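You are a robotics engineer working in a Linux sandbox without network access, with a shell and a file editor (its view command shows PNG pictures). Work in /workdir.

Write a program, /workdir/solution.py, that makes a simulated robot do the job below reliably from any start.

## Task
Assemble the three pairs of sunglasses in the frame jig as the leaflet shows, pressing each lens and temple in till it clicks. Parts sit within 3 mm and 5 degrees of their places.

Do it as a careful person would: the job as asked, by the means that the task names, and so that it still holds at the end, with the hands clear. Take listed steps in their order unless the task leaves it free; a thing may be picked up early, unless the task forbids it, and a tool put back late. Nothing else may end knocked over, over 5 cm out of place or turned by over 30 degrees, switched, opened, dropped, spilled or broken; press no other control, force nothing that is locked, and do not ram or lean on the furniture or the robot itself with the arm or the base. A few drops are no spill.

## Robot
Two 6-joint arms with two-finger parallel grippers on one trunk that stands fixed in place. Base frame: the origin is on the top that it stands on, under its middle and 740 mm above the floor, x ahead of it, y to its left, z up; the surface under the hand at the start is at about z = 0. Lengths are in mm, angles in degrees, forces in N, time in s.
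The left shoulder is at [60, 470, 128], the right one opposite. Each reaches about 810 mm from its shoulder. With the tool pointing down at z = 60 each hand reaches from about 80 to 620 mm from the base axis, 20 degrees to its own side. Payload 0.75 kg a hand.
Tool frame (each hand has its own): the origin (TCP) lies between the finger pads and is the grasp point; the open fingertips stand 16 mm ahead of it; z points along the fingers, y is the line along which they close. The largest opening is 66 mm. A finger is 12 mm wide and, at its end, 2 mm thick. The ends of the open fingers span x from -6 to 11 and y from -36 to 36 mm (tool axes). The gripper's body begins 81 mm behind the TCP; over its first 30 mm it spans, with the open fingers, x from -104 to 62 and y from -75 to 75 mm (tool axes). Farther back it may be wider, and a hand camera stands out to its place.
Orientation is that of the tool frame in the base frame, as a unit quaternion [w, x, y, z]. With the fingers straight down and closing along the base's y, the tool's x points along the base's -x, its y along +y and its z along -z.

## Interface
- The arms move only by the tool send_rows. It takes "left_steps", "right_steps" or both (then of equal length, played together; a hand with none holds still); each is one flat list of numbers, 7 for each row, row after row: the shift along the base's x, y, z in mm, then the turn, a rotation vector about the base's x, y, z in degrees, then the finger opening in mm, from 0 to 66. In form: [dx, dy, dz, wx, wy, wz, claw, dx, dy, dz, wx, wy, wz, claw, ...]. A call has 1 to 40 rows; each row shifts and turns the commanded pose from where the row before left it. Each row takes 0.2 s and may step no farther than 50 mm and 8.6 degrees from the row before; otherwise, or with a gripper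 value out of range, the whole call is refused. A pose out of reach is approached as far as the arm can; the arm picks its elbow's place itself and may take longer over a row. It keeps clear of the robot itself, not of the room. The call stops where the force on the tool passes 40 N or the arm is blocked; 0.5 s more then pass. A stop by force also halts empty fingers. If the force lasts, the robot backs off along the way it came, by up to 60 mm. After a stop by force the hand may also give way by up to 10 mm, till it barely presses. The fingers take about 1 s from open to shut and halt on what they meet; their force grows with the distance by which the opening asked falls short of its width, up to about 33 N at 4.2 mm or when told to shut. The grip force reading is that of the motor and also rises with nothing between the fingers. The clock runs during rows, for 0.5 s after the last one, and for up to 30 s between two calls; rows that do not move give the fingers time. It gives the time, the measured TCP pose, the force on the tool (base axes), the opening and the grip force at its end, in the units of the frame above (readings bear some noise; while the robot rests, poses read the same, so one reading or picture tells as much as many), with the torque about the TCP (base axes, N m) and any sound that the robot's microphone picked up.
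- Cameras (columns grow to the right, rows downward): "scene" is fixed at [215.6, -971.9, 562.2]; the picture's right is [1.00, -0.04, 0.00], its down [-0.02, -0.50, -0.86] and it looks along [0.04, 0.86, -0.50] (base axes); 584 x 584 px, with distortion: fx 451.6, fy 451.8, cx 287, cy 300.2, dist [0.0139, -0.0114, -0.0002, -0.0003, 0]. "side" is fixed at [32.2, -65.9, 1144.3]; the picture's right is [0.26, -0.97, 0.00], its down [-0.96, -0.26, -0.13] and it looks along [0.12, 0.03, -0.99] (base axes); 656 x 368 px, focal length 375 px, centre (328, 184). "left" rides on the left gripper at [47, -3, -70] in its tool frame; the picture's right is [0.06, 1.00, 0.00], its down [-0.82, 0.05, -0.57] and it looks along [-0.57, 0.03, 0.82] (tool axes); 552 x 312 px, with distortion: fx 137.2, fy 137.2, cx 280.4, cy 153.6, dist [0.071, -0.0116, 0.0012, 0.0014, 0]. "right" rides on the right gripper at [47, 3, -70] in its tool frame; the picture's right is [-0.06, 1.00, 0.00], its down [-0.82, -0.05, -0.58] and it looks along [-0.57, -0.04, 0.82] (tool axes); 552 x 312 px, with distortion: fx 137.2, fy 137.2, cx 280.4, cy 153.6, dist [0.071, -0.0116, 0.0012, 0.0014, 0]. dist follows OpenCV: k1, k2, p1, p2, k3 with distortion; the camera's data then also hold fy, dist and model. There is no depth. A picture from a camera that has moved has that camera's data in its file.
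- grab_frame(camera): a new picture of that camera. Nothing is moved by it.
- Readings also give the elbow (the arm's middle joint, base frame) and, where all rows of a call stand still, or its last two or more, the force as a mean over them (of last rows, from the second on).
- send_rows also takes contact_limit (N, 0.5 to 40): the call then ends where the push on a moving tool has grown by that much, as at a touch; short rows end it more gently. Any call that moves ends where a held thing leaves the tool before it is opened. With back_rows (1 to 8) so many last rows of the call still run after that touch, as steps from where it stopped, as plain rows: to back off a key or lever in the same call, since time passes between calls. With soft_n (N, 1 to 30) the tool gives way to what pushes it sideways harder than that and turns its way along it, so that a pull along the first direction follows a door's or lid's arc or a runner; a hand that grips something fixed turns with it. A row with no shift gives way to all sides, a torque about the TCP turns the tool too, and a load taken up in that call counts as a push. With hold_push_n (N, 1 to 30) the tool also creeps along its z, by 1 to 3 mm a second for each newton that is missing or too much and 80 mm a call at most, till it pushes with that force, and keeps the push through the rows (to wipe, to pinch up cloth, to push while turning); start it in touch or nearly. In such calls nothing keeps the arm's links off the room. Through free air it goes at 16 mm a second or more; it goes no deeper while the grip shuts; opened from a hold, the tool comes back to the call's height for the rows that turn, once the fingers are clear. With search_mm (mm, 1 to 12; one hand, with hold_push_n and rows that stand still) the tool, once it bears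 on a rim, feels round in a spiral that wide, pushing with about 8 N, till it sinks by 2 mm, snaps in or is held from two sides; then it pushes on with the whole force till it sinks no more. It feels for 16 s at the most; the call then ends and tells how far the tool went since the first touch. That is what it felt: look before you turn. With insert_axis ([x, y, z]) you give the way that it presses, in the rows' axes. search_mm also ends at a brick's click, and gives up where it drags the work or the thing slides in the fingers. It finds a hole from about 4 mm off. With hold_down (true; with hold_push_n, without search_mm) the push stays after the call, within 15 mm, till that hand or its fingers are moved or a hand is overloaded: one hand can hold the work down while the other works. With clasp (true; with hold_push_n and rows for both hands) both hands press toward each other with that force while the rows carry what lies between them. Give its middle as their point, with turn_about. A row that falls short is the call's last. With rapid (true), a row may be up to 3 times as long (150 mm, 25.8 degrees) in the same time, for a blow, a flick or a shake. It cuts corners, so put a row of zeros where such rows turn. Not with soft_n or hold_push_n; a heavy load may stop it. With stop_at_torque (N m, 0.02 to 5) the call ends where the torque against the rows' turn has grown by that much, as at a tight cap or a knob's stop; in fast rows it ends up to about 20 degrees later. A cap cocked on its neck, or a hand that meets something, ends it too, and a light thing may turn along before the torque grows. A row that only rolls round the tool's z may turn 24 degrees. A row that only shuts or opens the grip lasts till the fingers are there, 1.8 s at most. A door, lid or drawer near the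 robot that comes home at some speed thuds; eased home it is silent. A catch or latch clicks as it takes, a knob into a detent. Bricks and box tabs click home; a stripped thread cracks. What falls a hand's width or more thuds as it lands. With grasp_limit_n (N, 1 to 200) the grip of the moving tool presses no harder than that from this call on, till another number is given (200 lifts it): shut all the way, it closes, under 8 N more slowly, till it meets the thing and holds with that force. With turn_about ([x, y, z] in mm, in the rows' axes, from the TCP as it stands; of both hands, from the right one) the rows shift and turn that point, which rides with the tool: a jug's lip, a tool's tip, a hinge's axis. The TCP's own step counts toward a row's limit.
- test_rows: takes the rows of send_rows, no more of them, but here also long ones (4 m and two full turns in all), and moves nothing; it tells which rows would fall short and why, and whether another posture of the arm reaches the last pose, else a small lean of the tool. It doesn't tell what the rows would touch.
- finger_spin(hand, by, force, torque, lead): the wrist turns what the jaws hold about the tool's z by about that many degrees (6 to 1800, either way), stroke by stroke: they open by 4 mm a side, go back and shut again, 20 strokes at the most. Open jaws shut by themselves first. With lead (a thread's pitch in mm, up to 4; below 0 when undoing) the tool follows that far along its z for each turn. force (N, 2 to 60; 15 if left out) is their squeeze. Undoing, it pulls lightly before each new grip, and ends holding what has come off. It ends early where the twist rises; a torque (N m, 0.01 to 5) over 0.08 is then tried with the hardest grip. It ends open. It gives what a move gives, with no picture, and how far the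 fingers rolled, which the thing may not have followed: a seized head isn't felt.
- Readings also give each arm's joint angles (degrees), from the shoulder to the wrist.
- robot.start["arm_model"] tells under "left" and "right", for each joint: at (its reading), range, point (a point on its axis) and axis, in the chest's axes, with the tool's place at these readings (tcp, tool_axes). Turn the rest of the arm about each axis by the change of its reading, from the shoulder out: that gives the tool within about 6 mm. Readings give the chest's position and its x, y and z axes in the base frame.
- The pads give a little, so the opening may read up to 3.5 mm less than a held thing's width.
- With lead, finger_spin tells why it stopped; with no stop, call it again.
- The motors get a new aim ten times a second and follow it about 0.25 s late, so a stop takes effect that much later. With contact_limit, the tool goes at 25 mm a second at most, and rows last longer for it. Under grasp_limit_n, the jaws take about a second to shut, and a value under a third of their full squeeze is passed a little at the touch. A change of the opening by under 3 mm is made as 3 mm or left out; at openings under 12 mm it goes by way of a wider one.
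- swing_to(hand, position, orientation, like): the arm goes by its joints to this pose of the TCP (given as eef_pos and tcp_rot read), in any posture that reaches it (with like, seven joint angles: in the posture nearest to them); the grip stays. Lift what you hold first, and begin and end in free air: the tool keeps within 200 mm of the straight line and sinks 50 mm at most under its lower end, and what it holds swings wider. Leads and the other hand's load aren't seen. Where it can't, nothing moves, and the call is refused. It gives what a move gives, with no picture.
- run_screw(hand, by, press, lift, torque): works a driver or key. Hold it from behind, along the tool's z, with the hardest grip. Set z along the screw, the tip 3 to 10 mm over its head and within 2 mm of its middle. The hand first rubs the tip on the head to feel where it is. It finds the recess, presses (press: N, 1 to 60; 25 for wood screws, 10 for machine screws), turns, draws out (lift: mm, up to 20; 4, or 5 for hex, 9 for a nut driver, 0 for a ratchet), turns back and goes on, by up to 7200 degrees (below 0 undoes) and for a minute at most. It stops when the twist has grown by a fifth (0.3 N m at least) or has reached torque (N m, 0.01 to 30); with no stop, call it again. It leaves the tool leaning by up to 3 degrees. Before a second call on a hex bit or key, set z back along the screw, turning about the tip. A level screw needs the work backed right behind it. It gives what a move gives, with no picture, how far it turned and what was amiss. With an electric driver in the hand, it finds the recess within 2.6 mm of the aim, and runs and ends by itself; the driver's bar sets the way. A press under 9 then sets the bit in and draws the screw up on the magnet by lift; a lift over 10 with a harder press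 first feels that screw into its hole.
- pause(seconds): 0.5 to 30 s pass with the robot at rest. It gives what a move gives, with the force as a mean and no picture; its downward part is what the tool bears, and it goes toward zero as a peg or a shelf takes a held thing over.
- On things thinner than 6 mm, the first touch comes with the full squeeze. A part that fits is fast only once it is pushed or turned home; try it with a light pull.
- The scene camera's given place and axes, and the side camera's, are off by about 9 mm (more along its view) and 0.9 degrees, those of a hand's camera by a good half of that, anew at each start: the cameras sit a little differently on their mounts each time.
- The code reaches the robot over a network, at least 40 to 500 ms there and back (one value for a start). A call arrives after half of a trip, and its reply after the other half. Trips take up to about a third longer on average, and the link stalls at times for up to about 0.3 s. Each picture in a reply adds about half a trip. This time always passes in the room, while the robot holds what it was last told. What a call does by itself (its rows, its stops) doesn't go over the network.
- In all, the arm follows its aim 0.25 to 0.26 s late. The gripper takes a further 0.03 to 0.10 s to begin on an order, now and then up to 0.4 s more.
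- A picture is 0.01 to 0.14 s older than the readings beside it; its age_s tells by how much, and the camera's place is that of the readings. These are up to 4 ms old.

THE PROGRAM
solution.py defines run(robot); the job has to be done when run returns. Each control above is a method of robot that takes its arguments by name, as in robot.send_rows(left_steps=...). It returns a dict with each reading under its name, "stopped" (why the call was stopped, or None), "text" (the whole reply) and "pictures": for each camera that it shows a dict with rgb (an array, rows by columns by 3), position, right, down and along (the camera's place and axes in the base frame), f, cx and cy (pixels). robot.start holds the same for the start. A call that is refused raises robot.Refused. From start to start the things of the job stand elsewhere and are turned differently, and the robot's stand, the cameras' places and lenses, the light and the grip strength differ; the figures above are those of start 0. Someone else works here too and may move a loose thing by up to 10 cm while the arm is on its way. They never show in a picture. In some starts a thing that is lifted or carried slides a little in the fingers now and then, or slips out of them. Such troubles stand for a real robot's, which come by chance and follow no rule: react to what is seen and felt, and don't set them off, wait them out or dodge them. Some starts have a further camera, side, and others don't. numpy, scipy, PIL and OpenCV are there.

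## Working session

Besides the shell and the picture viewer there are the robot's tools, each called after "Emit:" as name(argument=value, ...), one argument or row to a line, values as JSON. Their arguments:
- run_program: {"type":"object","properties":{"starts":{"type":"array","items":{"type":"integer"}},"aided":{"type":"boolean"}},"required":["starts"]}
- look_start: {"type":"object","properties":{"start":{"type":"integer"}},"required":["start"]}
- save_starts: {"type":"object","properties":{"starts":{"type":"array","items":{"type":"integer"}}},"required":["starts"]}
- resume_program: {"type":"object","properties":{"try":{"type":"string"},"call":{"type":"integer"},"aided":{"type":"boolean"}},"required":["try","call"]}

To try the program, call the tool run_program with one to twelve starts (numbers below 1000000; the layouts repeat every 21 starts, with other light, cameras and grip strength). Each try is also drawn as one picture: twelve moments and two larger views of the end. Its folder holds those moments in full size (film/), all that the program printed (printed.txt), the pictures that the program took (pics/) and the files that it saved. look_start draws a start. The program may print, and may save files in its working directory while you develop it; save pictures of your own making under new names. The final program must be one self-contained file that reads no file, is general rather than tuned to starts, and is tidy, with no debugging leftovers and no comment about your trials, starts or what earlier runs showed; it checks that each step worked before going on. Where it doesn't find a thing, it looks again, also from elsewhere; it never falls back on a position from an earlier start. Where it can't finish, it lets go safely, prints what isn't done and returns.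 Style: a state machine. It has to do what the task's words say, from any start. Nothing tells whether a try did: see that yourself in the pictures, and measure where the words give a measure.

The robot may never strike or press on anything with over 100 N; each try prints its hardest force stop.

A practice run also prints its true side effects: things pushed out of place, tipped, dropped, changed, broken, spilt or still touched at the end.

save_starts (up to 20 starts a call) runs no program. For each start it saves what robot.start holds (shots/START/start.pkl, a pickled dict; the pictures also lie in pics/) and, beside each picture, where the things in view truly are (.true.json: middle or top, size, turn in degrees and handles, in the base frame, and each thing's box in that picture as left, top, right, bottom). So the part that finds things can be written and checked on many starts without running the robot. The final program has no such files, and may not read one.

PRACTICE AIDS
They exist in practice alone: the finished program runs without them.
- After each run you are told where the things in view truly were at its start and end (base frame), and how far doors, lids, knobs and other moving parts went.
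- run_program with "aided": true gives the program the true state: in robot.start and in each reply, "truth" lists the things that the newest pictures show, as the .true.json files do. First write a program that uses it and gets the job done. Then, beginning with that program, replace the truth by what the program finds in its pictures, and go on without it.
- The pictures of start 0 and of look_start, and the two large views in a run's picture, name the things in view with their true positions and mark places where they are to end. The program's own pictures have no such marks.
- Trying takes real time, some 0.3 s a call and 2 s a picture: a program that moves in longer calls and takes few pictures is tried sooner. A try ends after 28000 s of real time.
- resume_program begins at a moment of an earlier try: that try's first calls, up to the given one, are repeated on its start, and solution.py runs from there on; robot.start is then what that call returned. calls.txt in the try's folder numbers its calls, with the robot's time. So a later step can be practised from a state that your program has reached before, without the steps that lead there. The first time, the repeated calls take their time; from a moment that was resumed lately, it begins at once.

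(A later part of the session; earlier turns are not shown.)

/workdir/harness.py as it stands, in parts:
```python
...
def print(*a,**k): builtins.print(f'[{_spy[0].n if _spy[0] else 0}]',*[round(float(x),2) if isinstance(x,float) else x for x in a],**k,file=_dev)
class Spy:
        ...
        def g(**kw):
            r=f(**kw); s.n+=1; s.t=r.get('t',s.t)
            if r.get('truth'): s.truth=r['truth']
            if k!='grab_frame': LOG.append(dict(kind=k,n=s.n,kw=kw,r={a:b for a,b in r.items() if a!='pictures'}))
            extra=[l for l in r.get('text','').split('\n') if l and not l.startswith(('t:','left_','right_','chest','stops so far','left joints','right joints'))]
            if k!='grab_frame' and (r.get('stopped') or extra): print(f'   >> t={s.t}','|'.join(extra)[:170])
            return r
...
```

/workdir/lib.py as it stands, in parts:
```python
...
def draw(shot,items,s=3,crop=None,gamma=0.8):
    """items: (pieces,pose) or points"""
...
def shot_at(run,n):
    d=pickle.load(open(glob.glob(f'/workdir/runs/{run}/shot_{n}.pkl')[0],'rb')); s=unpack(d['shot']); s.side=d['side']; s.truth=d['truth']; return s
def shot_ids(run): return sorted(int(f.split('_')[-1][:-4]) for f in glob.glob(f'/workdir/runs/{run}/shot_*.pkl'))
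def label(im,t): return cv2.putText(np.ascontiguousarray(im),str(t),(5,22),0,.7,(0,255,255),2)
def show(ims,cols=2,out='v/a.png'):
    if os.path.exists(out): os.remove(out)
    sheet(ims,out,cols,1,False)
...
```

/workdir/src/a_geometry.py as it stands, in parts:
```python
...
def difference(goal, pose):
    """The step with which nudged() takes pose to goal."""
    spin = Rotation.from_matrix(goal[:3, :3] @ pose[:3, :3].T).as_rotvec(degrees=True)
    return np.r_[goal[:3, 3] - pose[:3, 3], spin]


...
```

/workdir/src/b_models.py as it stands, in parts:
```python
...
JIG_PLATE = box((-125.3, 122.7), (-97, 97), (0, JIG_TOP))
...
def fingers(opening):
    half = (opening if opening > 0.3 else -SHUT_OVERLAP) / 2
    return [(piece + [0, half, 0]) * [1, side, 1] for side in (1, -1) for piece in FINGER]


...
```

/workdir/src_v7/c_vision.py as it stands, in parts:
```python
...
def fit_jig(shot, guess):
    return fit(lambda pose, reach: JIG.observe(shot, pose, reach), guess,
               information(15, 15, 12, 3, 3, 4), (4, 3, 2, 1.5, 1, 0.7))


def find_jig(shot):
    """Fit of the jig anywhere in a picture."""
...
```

Emit:
run_program(
  starts=[11,12,13,14,15,16,17,18,19,20],
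  aided=true,
)

```text
start 11: the program ran to its end; ended at 251 s after 132 calls; force stops 0; side effects: none; picture: runs/034_start11/film.png
truly, at the start (base frame, mm): black sunglass front middle [134.0, 172.0, 6.0], turned -56.0 degrees; brown sunglass front middle [363.0, 168.0, 18.0], turned -159.0 degrees; red sunglass front middle [358.0, 62.0, 18.0], turned 170.0 degrees; green left-hand lens middle [430.0, -143.0, 25.0], turned -90.0 degrees; green right-hand lens middle [430.0, -217.0, 25.0], turned -90.0 degrees; orange left-hand lens middle [278.0, -143.0, 25.0], turned -90.0 degrees; orange right-hand lens middle [278.0, -217.0, 25.0], turned -90.0 degrees; grey left-hand lens middle [354.0, -143.0, 25.0], turned -90.0 degrees; grey right-hand lens middle [354.0, -217.0, 25.0], turned -90.0 degrees; black left-hand plug-in temple middle [426.0, -393.0, 4.0], turned -100.0 degrees; black right-hand plug-in temple middle [513.0, -407.0, 4.0], turned -129.0 degrees; brown left-hand plug-in temple middle [141.0, -112.0, 4.0], turned -28.0 degrees; brown right-hand plug-in temple middle [142.0, -268.0, 3.0], turned -58.0 degrees; red left-hand plug-in temple middle [326.0, -456.0, 4.0], turned 79.0 degrees; red right-hand plug-in temple middle [486.0, -301.0, 7.0], turned -2.0 degrees; cotton mop middle [415.0, 490.0, 9.0], turned -90.0 degrees
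truly, at the end (base frame, mm): black sunglass front middle [134.0, 172.0, 6.0], turned -56.0 degrees; brown sunglass front middle [363.0, 168.0, 18.0], turned -159.0 degrees; red sunglass front middle [358.0, 62.0, 18.0], turned 170.0 degrees; green left-hand lens middle [430.0, -143.0, 25.0], turned -90.0 degrees; green right-hand lens middle [430.0, -217.0, 25.0], turned -90.0 degrees; orange left-hand lens middle [278.0, -143.0, 25.0], turned -90.0 degrees; orange right-hand lens middle [278.0, -217.0, 25.0], turned -90.0 degrees; grey left-hand lens middle [354.0, -143.0, 25.0], turned -90.0 degrees; grey right-hand lens middle [354.0, -217.0, 25.0], turned -90.0 degrees; black left-hand plug-in temple middle [426.0, -393.0, 4.0], turned -100.0 degrees; black right-hand plug-in temple middle [513.0, -407.0, 4.0], turned -129.0 degrees; brown left-hand plug-in temple middle [141.0, -112.0, 4.0], turned -28.0 degrees; brown right-hand plug-in temple middle [142.0, -268.0, 3.0], turned -58.0 degrees; red left-hand plug-in temple middle [326.0, -456.0, 4.0], turned 79.0 degrees; red right-hand plug-in temple middle [486.0, -301.0, 7.0], turned -2.0 degrees; new felt wheel middle [305.0, 540.0, 10.0], turned -90.0 degrees

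start 12: the program ran to its end; ended at 249 s after 127 calls; force stops 0; side effects: none; picture: runs/034_start12/film.png
truly, at the start (base frame, mm): black sunglass front middle [336.0, 223.0, 12.0], turned -175.0 degrees; brown sunglass front middle [459.0, -67.0, 18.0], turned 54.0 degrees; red sunglass front middle [339.0, -4.0, 22.0], turned -79.0 degrees; green left-hand lens middle [430.0, -243.0, 25.0], turned -90.0 degrees; green right-hand lens middle [430.0, -317.0, 25.0], turned -90.0 degrees; orange left-hand lens middle [278.0, -243.0, 25.0], turned -90.0 degrees; orange right-hand lens middle [278.0, -317.0, 25.0], turned -90.0 degrees; grey left-hand lens middle [354.0, -243.0, 25.0], turned -90.0 degrees; grey right-hand lens middle [354.0, -317.0, 25.0], turned -90.0 degrees; black left-hand plug-in temple middle [393.0, -531.0, 4.0], turned -143.0 degrees; black right-hand plug-in temple middle [559.0, -460.0, 3.0], turned -67.0 degrees; brown left-hand plug-in temple middle [247.0, -463.0, 4.0], turned 144.0 degrees; brown right-hand plug-in temple middle [530.0, -334.0, 5.0], turned -61.0 degrees; red left-hand plug-in temple middle [229.0, -161.0, 14.0], turned 89.0 degrees; red right-hand plug-in temple middle [248.0, -382.0, 8.0], turned 118.0 degrees; spacer collar middle [415.0, 470.0, 8.0], turned -90.0 degrees
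truly, at the end (base frame, mm): black sunglass front middle [336.0, 223.0, 12.0], turned -175.0 degrees; brown sunglass front middle [459.0, -67.0, 18.0], turned 54.0 degrees; red sunglass front middle [339.0, -4.0, 22.0], turned -79.0 degrees; green left-hand lens middle [430.0, -243.0, 25.0], turned -90.0 degrees; green right-hand lens middle [430.0, -317.0, 25.0], turned -90.0 degrees; orange left-hand lens middle [278.0, -243.0, 25.0], turned -90.0 degrees; orange right-hand lens middle [278.0, -317.0, 25.0], turned -90.0 degrees; grey left-hand lens middle [354.0, -243.0, 25.0], turned -90.0 degrees; grey right-hand lens middle [354.0, -317.0, 25.0], turned -90.0 degrees; black left-hand plug-in temple middle [393.0, -531.0, 4.0], turned -143.0 degrees; black right-hand plug-in temple middle [559.0, -460.0, 3.0], turned -67.0 degrees; brown left-hand plug-in temple middle [247.0, -463.0, 4.0], turned 144.0 degrees; brown right-hand plug-in temple middle [530.0, -334.0, 5.0], turned -61.0 degrees; red left-hand plug-in temple middle [229.0, -161.0, 14.0], turned 89.0 degrees; red right-hand plug-in temple middle [248.0, -382.0, 8.0], turned 118.0 degrees; new felt wheel middle [305.0, 440.0, 10.0], turned -90.0 degrees

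start 13: the program ran to its end; ended at 246 s after 124 calls; force stops 0; side effects: none; picture: runs/034_start13/film.png
truly, at the start (base frame, mm): black sunglass front middle [475.0, 343.0, 17.0], turned 21.0 degrees; brown sunglass front middle [350.0, 21.0, 18.0], turned 17.0 degrees; red sunglass front middle [261.0, 323.0, 23.0], turned -65.0 degrees; green left-hand lens middle [411.0, -132.0, 25.0], turned -90.0 degrees; green right-hand lens middle [411.0, -206.0, 25.0], turned -90.0 degrees; orange left-hand lens middle [259.0, -132.0, 25.0], turned -90.0 degrees; orange right-hand lens middle [259.0, -205.0, 25.0], turned -90.0 degrees; grey left-hand lens middle [335.0, -132.0, 25.0], turned -90.0 degrees; grey right-hand lens middle [335.0, -206.0, 25.0], turned -90.0 degrees; black left-hand plug-in temple middle [494.0, 22.0, 11.0], turned 15.0 degrees; black right-hand plug-in temple middle [536.0, -304.0, 3.0], turned -149.0 degrees; brown left-hand plug-in temple middle [536.0, -380.0, 6.0], turned 42.0 degrees; brown right-hand plug-in temple middle [517.0, -145.0, 3.0], turned 151.0 degrees; red left-hand plug-in temple middle [373.0, -409.0, 4.0], turned 32.0 degrees; red right-hand plug-in temple middle [309.0, -412.0, 3.0], turned 42.0 degrees; front rest middle [341.0, 275.0, 9.0], turned -82.0 degrees
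truly, at the end (base frame, mm): black sunglass front middle [475.0, 343.0, 17.0], turned 21.0 degrees; brown sunglass front middle [350.0, 21.0, 18.0], turned 17.0 degrees; red sunglass front middle [261.0, 323.0, 23.0], turned -65.0 degrees; green left-hand lens middle [411.0, -132.0, 25.0], turned -90.0 degrees; green right-hand lens middle [411.0, -206.0, 25.0], turned -90.0 degrees; orange left-hand lens middle [259.0, -132.0, 25.0], turned -90.0 degrees; orange right-hand lens middle [259.0, -205.0, 25.0], turned -90.0 degrees; grey left-hand lens middle [335.0, -132.0, 25.0], turned -90.0 degrees; grey right-hand lens middle [335.0, -206.0, 25.0], turned -90.0 degrees; black left-hand plug-in temple middle [494.0, 22.0, 11.0], turned 15.0 degrees; black right-hand plug-in temple middle [536.0, -304.0, 3.0], turned -149.0 degrees; brown left-hand plug-in temple middle [536.0, -380.0, 6.0], turned 42.0 degrees; brown right-hand plug-in temple middle [517.0, -145.0, 3.0], turned 151.0 degrees; red left-hand plug-in temple middle [373.0, -409.0, 4.0], turned 32.0 degrees; red right-hand plug-in temple middle [309.0, -412.0, 3.0], turned 42.0 degrees; temple holder middle [325.0, -328.0, 17.0], turned -98.0 degrees

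start 14: the program ran to its end; ended at 258 s after 132 calls; force stops 0; side effects: none; picture: runs/034_start14/film.png
truly, at the start (base frame, mm): black sunglass front middle [204.0, 132.0, 6.0], turned 92.0 degrees; brown sunglass front middle [384.0, 298.0, 24.0], turned -97.0 degrees; red sunglass front middle [340.0, 86.0, 23.0], turned -141.0 degrees; green left-hand lens middle [441.0, -142.0, 25.0], turned -91.0 degrees; green right-hand lens middle [440.0, -215.0, 25.0], turned -91.0 degrees; orange left-hand lens middle [289.0, -140.0, 25.0], turned -91.0 degrees; orange right-hand lens middle [288.0, -213.0, 25.0], turned -91.0 degrees; grey left-hand lens middle [365.0, -141.0, 25.0], turned -91.0 degrees; grey right-hand lens middle [364.0, -214.0, 25.0], turned -91.0 degrees; black left-hand plug-in temple middle [523.0, -372.0, 4.0], turned 98.0 degrees; black right-hand plug-in temple middle [233.0, -359.0, 3.0], turned -19.0 degrees; brown left-hand plug-in temple middle [161.0, -258.0, 4.0], turned 82.0 degrees; brown right-hand plug-in temple middle [149.0, -110.0, 3.0], turned 64.0 degrees; red left-hand plug-in temple middle [511.0, -216.0, 6.0], turned 42.0 degrees; red right-hand plug-in temple middle [335.0, -393.0, 3.0], turned 77.0 degrees; temple holder middle [375.0, -322.0, 17.0], turned -90.0 degrees
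truly, at the end (base frame, mm): black sunglass front middle [204.0, 132.0, 6.0], turned 92.0 degrees; brown sunglass front middle [384.0, 298.0, 24.0], turned -97.0 degrees; red sunglass front middle [340.0, 86.0, 23.0], turned -141.0 degrees; green left-hand lens middle [441.0, -142.0, 25.0], turned -91.0 degrees; green right-hand lens middle [440.0, -215.0, 25.0], turned -91.0 degrees; orange left-hand lens middle [289.0, -140.0, 25.0], turned -91.0 degrees; orange right-hand lens middle [288.0, -213.0, 25.0], turned -91.0 degrees; grey left-hand lens middle [365.0, -141.0, 25.0], turned -91.0 degrees; grey right-hand lens middle [364.0, -214.0, 25.0], turned -91.0 degrees; black left-hand plug-in temple middle [523.0, -372.0, 4.0], turned 98.0 degrees; black right-hand plug-in temple middle [233.0, -359.0, 3.0], turned -19.0 degrees; brown left-hand plug-in temple middle [161.0, -258.0, 4.0], turned 82.0 degrees; brown right-hand plug-in temple middle [149.0, -110.0, 3.0], turned 64.0 degrees; red left-hand plug-in temple middle [511.0, -216.0, 6.0], turned 42.0 degrees; red right-hand plug-in temple middle [335.0, -393.0, 3.0], turned 77.0 degrees; new felt wheel middle [305.0, 540.0, 10.0], turned -90.0 degrees

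start 15: the program ran to its end; ended at 253 s after 133 calls; force stops 0; side effects: none; picture: runs/034_start15/film.png
truly, at the start (base frame, mm): black sunglass front middle [334.0, -17.0, 18.0], turned -97.0 degrees; brown sunglass front middle [332.0, 335.0, 19.0], turned 139.0 degrees; red sunglass front middle [157.0, 144.0, 10.0], turned -150.0 degrees; green left-hand lens middle [430.0, -143.0, 25.0], turned -90.0 degrees; green right-hand lens middle [430.0, -217.0, 25.0], turned -90.0 degrees; orange left-hand lens middle [278.0, -143.0, 25.0], turned -90.0 degrees; orange right-hand lens middle [278.0, -217.0, 25.0], turned -90.0 degrees; grey left-hand lens middle [354.0, -143.0, 25.0], turned -90.0 degrees; grey right-hand lens middle [354.0, -217.0, 25.0], turned -90.0 degrees; black left-hand plug-in temple middle [140.0, -217.0, 4.0], turned -158.0 degrees; black right-hand plug-in temple middle [383.0, -302.0, 38.0], turned 9.0 degrees; brown left-hand plug-in temple middle [531.0, -286.0, 4.0], turned -61.0 degrees; brown right-hand plug-in temple middle [462.0, -460.0, 3.0], turned 100.0 degrees; red left-hand plug-in temple middle [203.0, -41.0, 4.0], turned -48.0 degrees; red right-hand plug-in temple middle [507.0, -415.0, 3.0], turned 66.0 degrees; lens rest middle [355.0, -180.0, 12.0], turned -90.0 degrees
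truly, at the end (base frame, mm): black sunglass front middle [334.0, -17.0, 18.0], turned -97.0 degrees; brown sunglass front middle [332.0, 335.0, 19.0], turned 139.0 degrees; red sunglass front middle [157.0, 144.0, 10.0], turned -150.0 degrees; green left-hand lens middle [430.0, -143.0, 25.0], turned -90.0 degrees; green right-hand lens middle [430.0, -217.0, 25.0], turned -90.0 degrees; orange left-hand lens middle [278.0, -143.0, 25.0], turned -90.0 degrees; orange right-hand lens middle [278.0, -217.0, 25.0], turned -90.0 degrees; grey left-hand lens middle [354.0, -143.0, 25.0], turned -90.0 degrees; grey right-hand lens middle [354.0, -217.0, 25.0], turned -90.0 degrees; black left-hand plug-in temple middle [140.0, -217.0, 4.0], turned -158.0 degrees; black right-hand plug-in temple middle [383.0, -302.0, 38.0], turned 9.0 degrees; brown left-hand plug-in temple middle [531.0, -286.0, 4.0], turned -61.0 degrees; brown right-hand plug-in temple middle [462.0, -460.0, 3.0], turned 100.0 degrees; red left-hand plug-in temple middle [203.0, -41.0, 4.0], turned -48.0 degrees; red right-hand plug-in temple middle [507.0, -415.0, 3.0], turned 66.0 degrees; new felt wheel middle [305.0, 540.0, 10.0], turned -90.0 degrees

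start 16: the program ran to its end; ended at 275 s after 132 calls; force stops 0; side effects: none; picture: runs/034_start16/film.png
truly, at the start (base frame, mm): black sunglass front middle [314.0, -20.0, 18.0], turned 50.0 degrees; brown sunglass front middle [335.0, 213.0, 22.0], turned -54.0 degrees; red sunglass front middle [224.0, 322.0, 15.0], turned -154.0 degrees; green left-hand lens middle [436.0, -146.0, 25.0], turned -92.0 degrees; green right-hand lens middle [434.0, -220.0, 25.0], turned -92.0 degrees; orange left-hand lens middle [284.0, -142.0, 25.0], turned -92.0 degrees; orange right-hand lens middle [282.0, -215.0, 25.0], turned -92.0 degrees; grey left-hand lens middle [360.0, -144.0, 25.0], turned -92.0 degrees; grey right-hand lens middle [358.0, -217.0, 25.0], turned -92.0 degrees; black left-hand plug-in temple middle [173.0, -347.0, 4.0], turned -132.0 degrees; black right-hand plug-in temple middle [165.0, -224.0, 3.0], turned 149.0 degrees; brown left-hand plug-in temple middle [139.0, -132.0, 4.0], turned -93.0 degrees; brown right-hand plug-in temple middle [298.0, -435.0, 3.0], turned 3.0 degrees; red left-hand plug-in temple middle [555.0, -256.0, 4.0], turned -49.0 degrees; red right-hand plug-in temple middle [212.0, -406.0, 3.0], turned 10.0 degrees; cotton mop middle [415.0, 490.0, 9.0], turned -90.0 degrees
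truly, at the end (base frame, mm): black sunglass front middle [314.0, -20.0, 18.0], turned 50.0 degrees; brown sunglass front middle [335.0, 213.0, 22.0], turned -54.0 degrees; red sunglass front middle [224.0, 322.0, 15.0], turned -154.0 degrees; green left-hand lens middle [436.0, -146.0, 25.0], turned -92.0 degrees; green right-hand lens middle [434.0, -220.0, 25.0], turned -92.0 degrees; orange left-hand lens middle [284.0, -142.0, 25.0], turned -92.0 degrees; orange right-hand lens middle [282.0, -215.0, 25.0], turned -92.0 degrees; grey left-hand lens middle [360.0, -144.0, 25.0], turned -92.0 degrees; grey right-hand lens middle [358.0, -217.0, 25.0], turned -92.0 degrees; black left-hand plug-in temple middle [173.0, -347.0, 4.0], turned -132.0 degrees; black right-hand plug-in temple middle [165.0, -224.0, 3.0], turned 149.0 degrees; brown left-hand plug-in temple middle [139.0, -132.0, 4.0], turned -93.0 degrees; brown right-hand plug-in temple middle [298.0, -435.0, 3.0], turned 3.0 degrees; red left-hand plug-in temple middle [555.0, -256.0, 4.0], turned -49.0 degrees; red right-hand plug-in temple middle [212.0, -406.0, 3.0], turned 10.0 degrees; temple holder middle [375.0, -322.0, 17.0], turned -90.0 degrees

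start 17: the program ran to its end; ended at 230 s after 132 calls; force stops 0; side effects: none; picture: runs/034_start17/film.png
truly, at the start (base frame, mm): black sunglass front middle [270.0, 288.0, 24.0], turned -14.0 degrees; brown sunglass front middle [266.0, 81.0, 24.0], turned 78.0 degrees; red sunglass front middle [448.0, 34.0, 18.0], turned 136.0 degrees; green left-hand lens middle [430.0, -143.0, 25.0], turned -90.0 degrees; green right-hand lens middle [430.0, -217.0, 25.0], turned -90.0 degrees; orange left-hand lens middle [278.0, -143.0, 25.0], turned -90.0 degrees; orange right-hand lens middle [278.0, -217.0, 25.0], turned -90.0 degrees; grey left-hand lens middle [354.0, -143.0, 25.0], turned -90.0 degrees; grey right-hand lens middle [354.0, -217.0, 25.0], turned -90.0 degrees; black left-hand plug-in temple middle [566.0, -265.0, 4.0], turned -139.0 degrees; black right-hand plug-in temple middle [270.0, -449.0, 3.0], turned 65.0 degrees; brown left-hand plug-in temple middle [86.0, -171.0, 4.0], turned -170.0 degrees; brown right-hand plug-in temple middle [210.0, -101.0, 3.0], turned -6.0 degrees; red left-hand plug-in temple middle [572.0, -381.0, 4.0], turned 129.0 degrees; red right-hand plug-in temple middle [503.0, -431.0, 3.0], turned -86.0 degrees; temple holder middle [375.0, -322.0, 17.0], turned -90.0 degrees
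truly, at the end (base frame, mm): black sunglass front middle [270.0, 288.0, 24.0], turned -14.0 degrees; brown sunglass front middle [266.0, 81.0, 24.0], turned 78.0 degrees; red sunglass front middle [448.0, 34.0, 18.0], turned 136.0 degrees; green left-hand lens middle [430.0, -143.0, 25.0], turned -90.0 degrees; green right-hand lens middle [430.0, -217.0, 25.0], turned -90.0 degrees; orange left-hand lens middle [278.0, -143.0, 25.0], turned -90.0 degrees; orange right-hand lens middle [278.0, -217.0, 25.0], turned -90.0 degrees; grey left-hand lens middle [354.0, -143.0, 25.0], turned -90.0 degrees; grey right-hand lens middle [354.0, -217.0, 25.0], turned -90.0 degrees; black left-hand plug-in temple middle [566.0, -265.0, 4.0], turned -139.0 degrees; black right-hand plug-in temple middle [270.0, -449.0, 3.0], turned 65.0 degrees; brown left-hand plug-in temple middle [86.0, -171.0, 4.0], turned -170.0 degrees; brown right-hand plug-in temple middle [210.0, -101.0, 3.0], turned -6.0 degrees; red left-hand plug-in temple middle [572.0, -381.0, 4.0], turned 129.0 degrees; red right-hand plug-in temple middle [503.0, -431.0, 3.0], turned -86.0 degrees; temple holder middle [375.0, -322.0, 17.0], turned -90.0 degrees

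start 18: the program ran to its end; ended at 27 s after 19 calls; force stops 0; side effects: none; picture: runs/034_start18/film.png
truly, at the start (base frame, mm): black sunglass front middle [230.0, 160.0, 21.0], turned -176.0 degrees; brown sunglass front middle [307.0, -10.0, 18.0], turned 48.0 degrees; red sunglass front middle [439.0, 5.0, 22.0], turned -90.0 degrees; green left-hand lens middle [418.0, -204.0, 25.0], turned -90.0 degrees; green right-hand lens middle [419.0, -278.0, 25.0], turned -90.0 degrees; orange left-hand lens middle [266.0, -205.0, 25.0], turned -90.0 degrees; orange right-hand lens middle [267.0, -279.0, 25.0], turned -90.0 degrees; grey left-hand lens middle [342.0, -205.0, 25.0], turned -90.0 degrees; grey right-hand lens middle [343.0, -278.0, 25.0], turned -90.0 degrees; black left-hand plug-in temple middle [354.0, -133.0, 4.0], turned 58.0 degrees; black right-hand plug-in temple middle [517.0, -310.0, 6.0], turned -121.0 degrees; brown left-hand plug-in temple middle [476.0, -108.0, 4.0], turned 138.0 degrees; brown right-hand plug-in temple middle [286.0, -487.0, 3.0], turned 25.0 degrees; red left-hand plug-in temple middle [193.0, -249.0, 4.0], turned -26.0 degrees; red right-hand plug-in temple middle [435.0, -401.0, 3.0], turned -48.0 degrees; temple holder middle [321.0, -387.0, 17.0], turned -93.0 degrees
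truly, at the end (base frame, mm): black sunglass front middle [230.0, 160.0, 21.0], turned -176.0 degrees; brown sunglass front middle [307.0, -10.0, 18.0], turned 48.0 degrees; red sunglass front middle [439.0, 5.0, 22.0], turned -90.0 degrees; green left-hand lens middle [418.0, -204.0, 25.0], turned -90.0 degrees; green right-hand lens middle [419.0, -278.0, 25.0], turned -90.0 degrees; orange left-hand lens middle [266.0, -205.0, 25.0], turned -90.0 degrees; orange right-hand lens middle [267.0, -279.0, 25.0], turned -90.0 degrees; grey left-hand lens middle [342.0, -205.0, 25.0], turned -90.0 degrees; grey right-hand lens middle [343.0, -278.0, 25.0], turned -90.0 degrees; black left-hand plug-in temple middle [354.0, -133.0, 4.0], turned 58.0 degrees; black right-hand plug-in temple middle [517.0, -310.0, 6.0], turned -121.0 degrees; brown left-hand plug-in temple middle [476.0, -108.0, 4.0], turned 138.0 degrees; brown right-hand plug-in temple middle [286.0, -487.0, 3.0], turned 25.0 degrees; red left-hand plug-in temple middle [193.0, -249.0, 4.0], turned -26.0 degrees; red right-hand plug-in temple middle [435.0, -401.0, 3.0], turned -48.0 degrees; lens rest middle [343.0, -242.0, 12.0], turned -90.0 degrees

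start 19: the program ran to its end; ended at 274 s after 133 calls; force stops 0; side effects: none; picture: runs/034_start19/film.png
truly, at the start (base frame, mm): black sunglass front middle [339.0, 26.0, 18.0], turned -20.0 degrees; brown sunglass front middle [241.0, 214.0, 24.0], turned -115.0 degrees; red sunglass front middle [362.0, 323.0, 11.0], turned 148.0 degrees; green left-hand lens middle [423.0, -133.0, 25.0], turned -85.0 degrees; green right-hand lens middle [430.0, -207.0, 25.0], turned -85.0 degrees; orange left-hand lens middle [272.0, -147.0, 25.0], turned -85.0 degrees; orange right-hand lens middle [278.0, -220.0, 25.0], turned -85.0 degrees; grey left-hand lens middle [347.0, -140.0, 25.0], turned -85.0 degrees; grey right-hand lens middle [354.0, -213.0, 25.0], turned -85.0 degrees; black left-hand plug-in temple middle [528.0, -353.0, 3.0], turned 120.0 degrees; black right-hand plug-in temple middle [148.0, -326.0, 3.0], turned -19.0 degrees; brown left-hand plug-in temple middle [124.0, -302.0, 6.0], turned 180.0 degrees; brown right-hand plug-in temple middle [213.0, -144.0, 6.0], turned -112.0 degrees; red left-hand plug-in temple middle [445.0, -384.0, 6.0], turned 62.0 degrees; red right-hand plug-in temple middle [544.0, -289.0, 3.0], turned 151.0 degrees; temple holder middle [375.0, -322.0, 17.0], turned -90.0 degrees
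truly, at the end (base frame, mm): black sunglass front middle [339.0, 26.0, 18.0], turned -20.0 degrees; brown sunglass front middle [241.0, 214.0, 24.0], turned -115.0 degrees; red sunglass front middle [362.0, 323.0, 11.0], turned 148.0 degrees; green left-hand lens middle [423.0, -133.0, 25.0], turned -85.0 degrees; green right-hand lens middle [430.0, -207.0, 25.0], turned -85.0 degrees; orange left-hand lens middle [272.0, -147.0, 25.0], turned -85.0 degrees; orange right-hand lens middle [278.0, -220.0, 25.0], turned -85.0 degrees; grey left-hand lens middle [347.0, -140.0, 25.0], turned -85.0 degrees; grey right-hand lens middle [354.0, -213.0, 25.0], turned -85.0 degrees; black left-hand plug-in temple middle [528.0, -353.0, 3.0], turned 120.0 degrees; black right-hand plug-in temple middle [148.0, -326.0, 3.0], turned -19.0 degrees; brown left-hand plug-in temple middle [124.0, -302.0, 6.0], turned 180.0 degrees; brown right-hand plug-in temple middle [213.0, -144.0, 6.0], turned -112.0 degrees; red left-hand plug-in temple middle [445.0, -384.0, 6.0], turned 62.0 degrees; red right-hand plug-in temple middle [544.0, -289.0, 3.0], turned 151.0 degrees; temple holder middle [375.0, -322.0, 17.0], turned -90.0 degrees

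start 20: the program ran to its end; ended at 221 s after 132 calls; force stops 0; side effects: none; picture: runs/034_start20/film.png
truly, at the start (base frame, mm): black sunglass front middle [189.0, 75.0, 13.0], turned 143.0 degrees; brown sunglass front middle [422.0, 171.0, 11.0], turned -8.0 degrees; red sunglass front middle [460.0, 357.0, 12.0], turned 151.0 degrees; green left-hand lens middle [420.0, -149.0, 25.0], turned -93.0 degrees; green right-hand lens middle [417.0, -223.0, 25.0], turned -93.0 degrees; orange left-hand lens middle [268.0, -142.0, 25.0], turned -93.0 degrees; orange right-hand lens middle [265.0, -216.0, 25.0], turned -93.0 degrees; grey left-hand lens middle [344.0, -146.0, 25.0], turned -93.0 degrees; grey right-hand lens middle [341.0, -219.0, 25.0], turned -93.0 degrees; black left-hand plug-in temple middle [436.0, -405.0, 4.0], turned 68.0 degrees; black right-hand plug-in temple middle [247.0, -297.0, 8.0], turned 134.0 degrees; brown left-hand plug-in temple middle [484.0, -70.0, 4.0], turned 144.0 degrees; brown right-hand plug-in temple middle [553.0, -285.0, 3.0], turned 156.0 degrees; red left-hand plug-in temple middle [271.0, -334.0, 4.0], turned -31.0 degrees; red right-hand plug-in temple middle [198.0, -208.0, 3.0], turned -44.0 degrees; cotton mop middle [415.0, 490.0, 9.0], turned -90.0 degrees
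truly, at the end (base frame, mm): black sunglass front middle [189.0, 75.0, 13.0], turned 143.0 degrees; brown sunglass front middle [422.0, 171.0, 11.0], turned -8.0 degrees; red sunglass front middle [460.0, 357.0, 12.0], turned 151.0 degrees; green left-hand lens middle [420.0, -149.0, 25.0], turned -93.0 degrees; green right-hand lens middle [417.0, -223.0, 25.0], turned -93.0 degrees; orange left-hand lens middle [268.0, -142.0, 25.0], turned -93.0 degrees; orange right-hand lens middle [265.0, -216.0, 25.0], turned -93.0 degrees; grey left-hand lens middle [344.0, -146.0, 25.0], turned -93.0 degrees; grey right-hand lens middle [341.0, -219.0, 25.0], turned -93.0 degrees; black left-hand plug-in temple middle [436.0, -405.0, 4.0], turned 68.0 degrees; black right-hand plug-in temple middle [247.0, -297.0, 8.0], turned 134.0 degrees; brown left-hand plug-in temple middle [484.0, -70.0, 4.0], turned 144.0 degrees; brown right-hand plug-in temple middle [553.0, -285.0, 3.0], turned 156.0 degrees; red left-hand plug-in temple middle [271.0, -334.0, 4.0], turned -31.0 degrees; red right-hand plug-in temple middle [198.0, -208.0, 3.0], turned -44.0 degrees; temple holder middle [375.0, -322.0, 17.0], turned -90.0 degrees
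```

```bash
cd /workdir; cut -c1-200 runs/034_start18/dev.txt | tail -5; grep -h -E 'setback|>>|Trace' runs/034_*/dev.txt | cut -c1-200; grep -h calibrated runs/034_*/dev.txt | cut -c1-170; python - <<'E'
from lib import *
run='034_start18'; ims=[]
for n in shot_ids(run):
    s=shot_at(run,n); f=fit_jig(s,np.eye(4)); g=find_jig(s); print(n,s.opening,round(f.score,2),f.count,difference(f.pose,np.eye(4)),round(g.score,2),difference(g.pose,np.eye(4)))
    ims.append(label(draw(s,[(fingers(s.opening),s.tool),([JIG_PLATE],g.pose)],s=1),n))
show(ims,3)
E
```

```text
  File "solution.py", line 918, in calibrate
    raise Setback(f"the {arm.side} arm's measures of the jig do not agree")
<run_path>.Setback: the left arm's measures of the jig do not agree

[19] cpu 2.75 t 26.9
[19] Traceback (most recent call last):
[19] calibrated left 7 1.55 [ 0.   -0.34 -0.15 -2.2   1.66 -0.13] [346.51  15.05   0.67   0.     0.    -0.07] [0.79, 0.86, 0.77, 0.81, 0.76, 0.84, 0.89]
[48] calibrated right 7 1.31 [ 0.   -0.25 -0.05  0.65  1.27 -0.76] [351.75  21.2    0.16   0.     0.    -0.29] [0.7, 0.76, 0.7, 0.7, 0.72, 0.81, 0.85]
[13] calibrated left 4 1.15 [ 0.   -0.46  0.15 -3.97  0.63 -6.95] [343.51 -88.72   0.45   0.     0.    -1.  ] [0.72, 0.66, 0.72, 0.75]
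[42] calibrated right 7 0.93 [ 0.   -0.23  0.43 -0.31 -1.83 -4.61] [361.59 -80.95  -0.94   0.     0.    -0.3 ] [0.71, 0.79, 0.69, 0.65, 0.72, 0.74, 0.81]
[19] calibrated left 7 1.47 [ 0.    0.44 -0.21  0.1  -1.89 -0.19] [363.2   18.13  -1.15   0.     0.    -0.32] [0.81, 0.87, 0.76, 0.82, 0.83, 0.82, 0.88]
[48] calibrated right 7 1.29 [ 0.   -0.31  0.56  0.81 -1.03 -2.75] [355.9   21.7   -0.99   0.     0.    -0.07] [0.8, 0.83, 0.75, 0.83, 0.79, 0.87, 0.88]
[19] calibrated left 7 0.97 [ 0.   -0.12  0.25  1.21  0.16  0.21] [357.74  22.73   0.14   0.     0.     0.56] [0.84, 0.86, 0.83, 0.9, 0.81, 0.86, 0.94]
[48] calibrated right 7 0.93 [ 0.   -0.16 -0.23  0.97  0.54  0.32] [353.76  22.28   1.13   0.     0.    -0.06] [0.87, 0.91, 0.86, 0.89, 0.87, 0.9, 0.9]
[19] calibrated left 7 1.01 [ 0.    0.32 -0.53 -0.07  1.92 -0.04] [352.84  18.76  -0.03   0.     0.     0.25] [0.88, 0.9, 0.82, 0.86, 0.88, 0.87, 0.91]
[48] calibrated right 7 1.12 [ 0.   -0.08  0.01  2.62 -0.82 -1.99] [352.39  26.9   -0.09   0.     0.     0.81] [0.83, 0.89, 0.85, 0.9, 0.84, 0.9, 0.94]
[19] calibrated left 7 1.43 [ 0.   -0.36  0.68 -0.12 -0.14 -2.73] [353.18  20.08  -1.1    0.     0.     0.14] [0.87, 0.91, 0.83, 0.88, 0.89, 0.91, 0.93]
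[48] calibrated right 7 1.64 [ 0.    0.12  0.06  0.67 -0.86  3.59] [357.04  22.51  -0.84   0.     0.     0.15] [0.86, 0.91, 0.87, 0.9, 0.85, 0.88, 0.94]
[19] calibrated left 7 1.32 [ 0.   -0.28  0.16 -0.09 -0.34  2.18] [357.48  20.31  -0.22   0.     0.     0.42] [0.77, 0.79, 0.68, 0.75, 0.75, 0.83, 0.82]
[48] calibrated right 7 1.32 [ 0.   -0.73  0.75  2.55 -2.17  1.72] [354.75  25.39  -0.57   0.     0.     0.36] [0.64, 0.71, 0.68, 0.68, 0.75, 0.79, 0.79]
[19] calibrated left 7 1.1 [ 0.    0.04 -0.03  1.16 -0.2   2.17] [359.86  21.99  -0.07   0.     0.     0.67] [0.86, 0.9, 0.78, 0.84, 0.82, 0.88, 0.92]
[48] calibrated right 7 1.22 [ 0.   -0.01  0.24  0.15 -1.57 -0.16] [360.16  20.62  -0.62   0.     0.    -0.15] [0.9, 0.9, 0.84, 0.88, 0.85, 0.91, 0.94]
[19] calibrated left 7 1.23 [ 0.   -0.31  0.73  0.01  0.52 -0.82] [351.34  20.55  -0.73   0.     0.     0.14] [0.9, 0.91, 0.81, 0.88, 0.87, 0.94, 0.94]
[48] calibrated right 7 1.1 [ 0.    0.08 -0.18 -0.8  -1.26  1.16] [364.23  18.64   0.22   0.     0.    -0.34] [0.89, 0.91, 0.86, 0.91, 0.84, 0.93, 0.93]
5 66.0 0.52 177 [  7.58 -21.84  -4.11   0.57   1.94   0.38] 0.53 [  8.01 -24.76  -5.96   0.23   1.58   0.6 ]
7 66.0 0.59 329 [  4.82 -22.    -0.96   0.02   1.69   0.52] 0.59 [  4.83 -22.    -0.86  -0.03   1.57   0.55]
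9 45.0 0.75 306 [-2.09 -1.7  -0.71  0.7  -0.6  -0.42] 0.75 [-2.09 -1.69 -0.71  0.73 -0.61 -0.41]
11 25.1 0.65 346 [-0.86 -0.04 -1.48  0.17  0.13  0.05] 0.75 [  13.68 -140.02  -11.73   18.44    0.58    0.61]
13 66.0 0.68 246 [ 2.12 -3.45  0.07  0.24  0.26  0.33] 0.67 [ 2.12 -3.45  0.06  0.23  0.25  0.34]
15 35.0 0.71 279 [-0.96 -0.73  1.13  0.17  0.39  0.59] 0.71 [-0.96 -0.74  1.12  0.16  0.39  0.59]
17 14.9 0.72 216 [-0.4  -1.22  0.56  0.35  0.37 -0.37] 0.76 [-80.34  -0.53   1.34   0.59   0.12  -0.35]
19 65.7 0.75 304 [ 0.21  0.32  0.1  -0.02  0.23 -0.02] 0.74 [ 0.21  0.32  0.11 -0.    0.22 -0.01]
```

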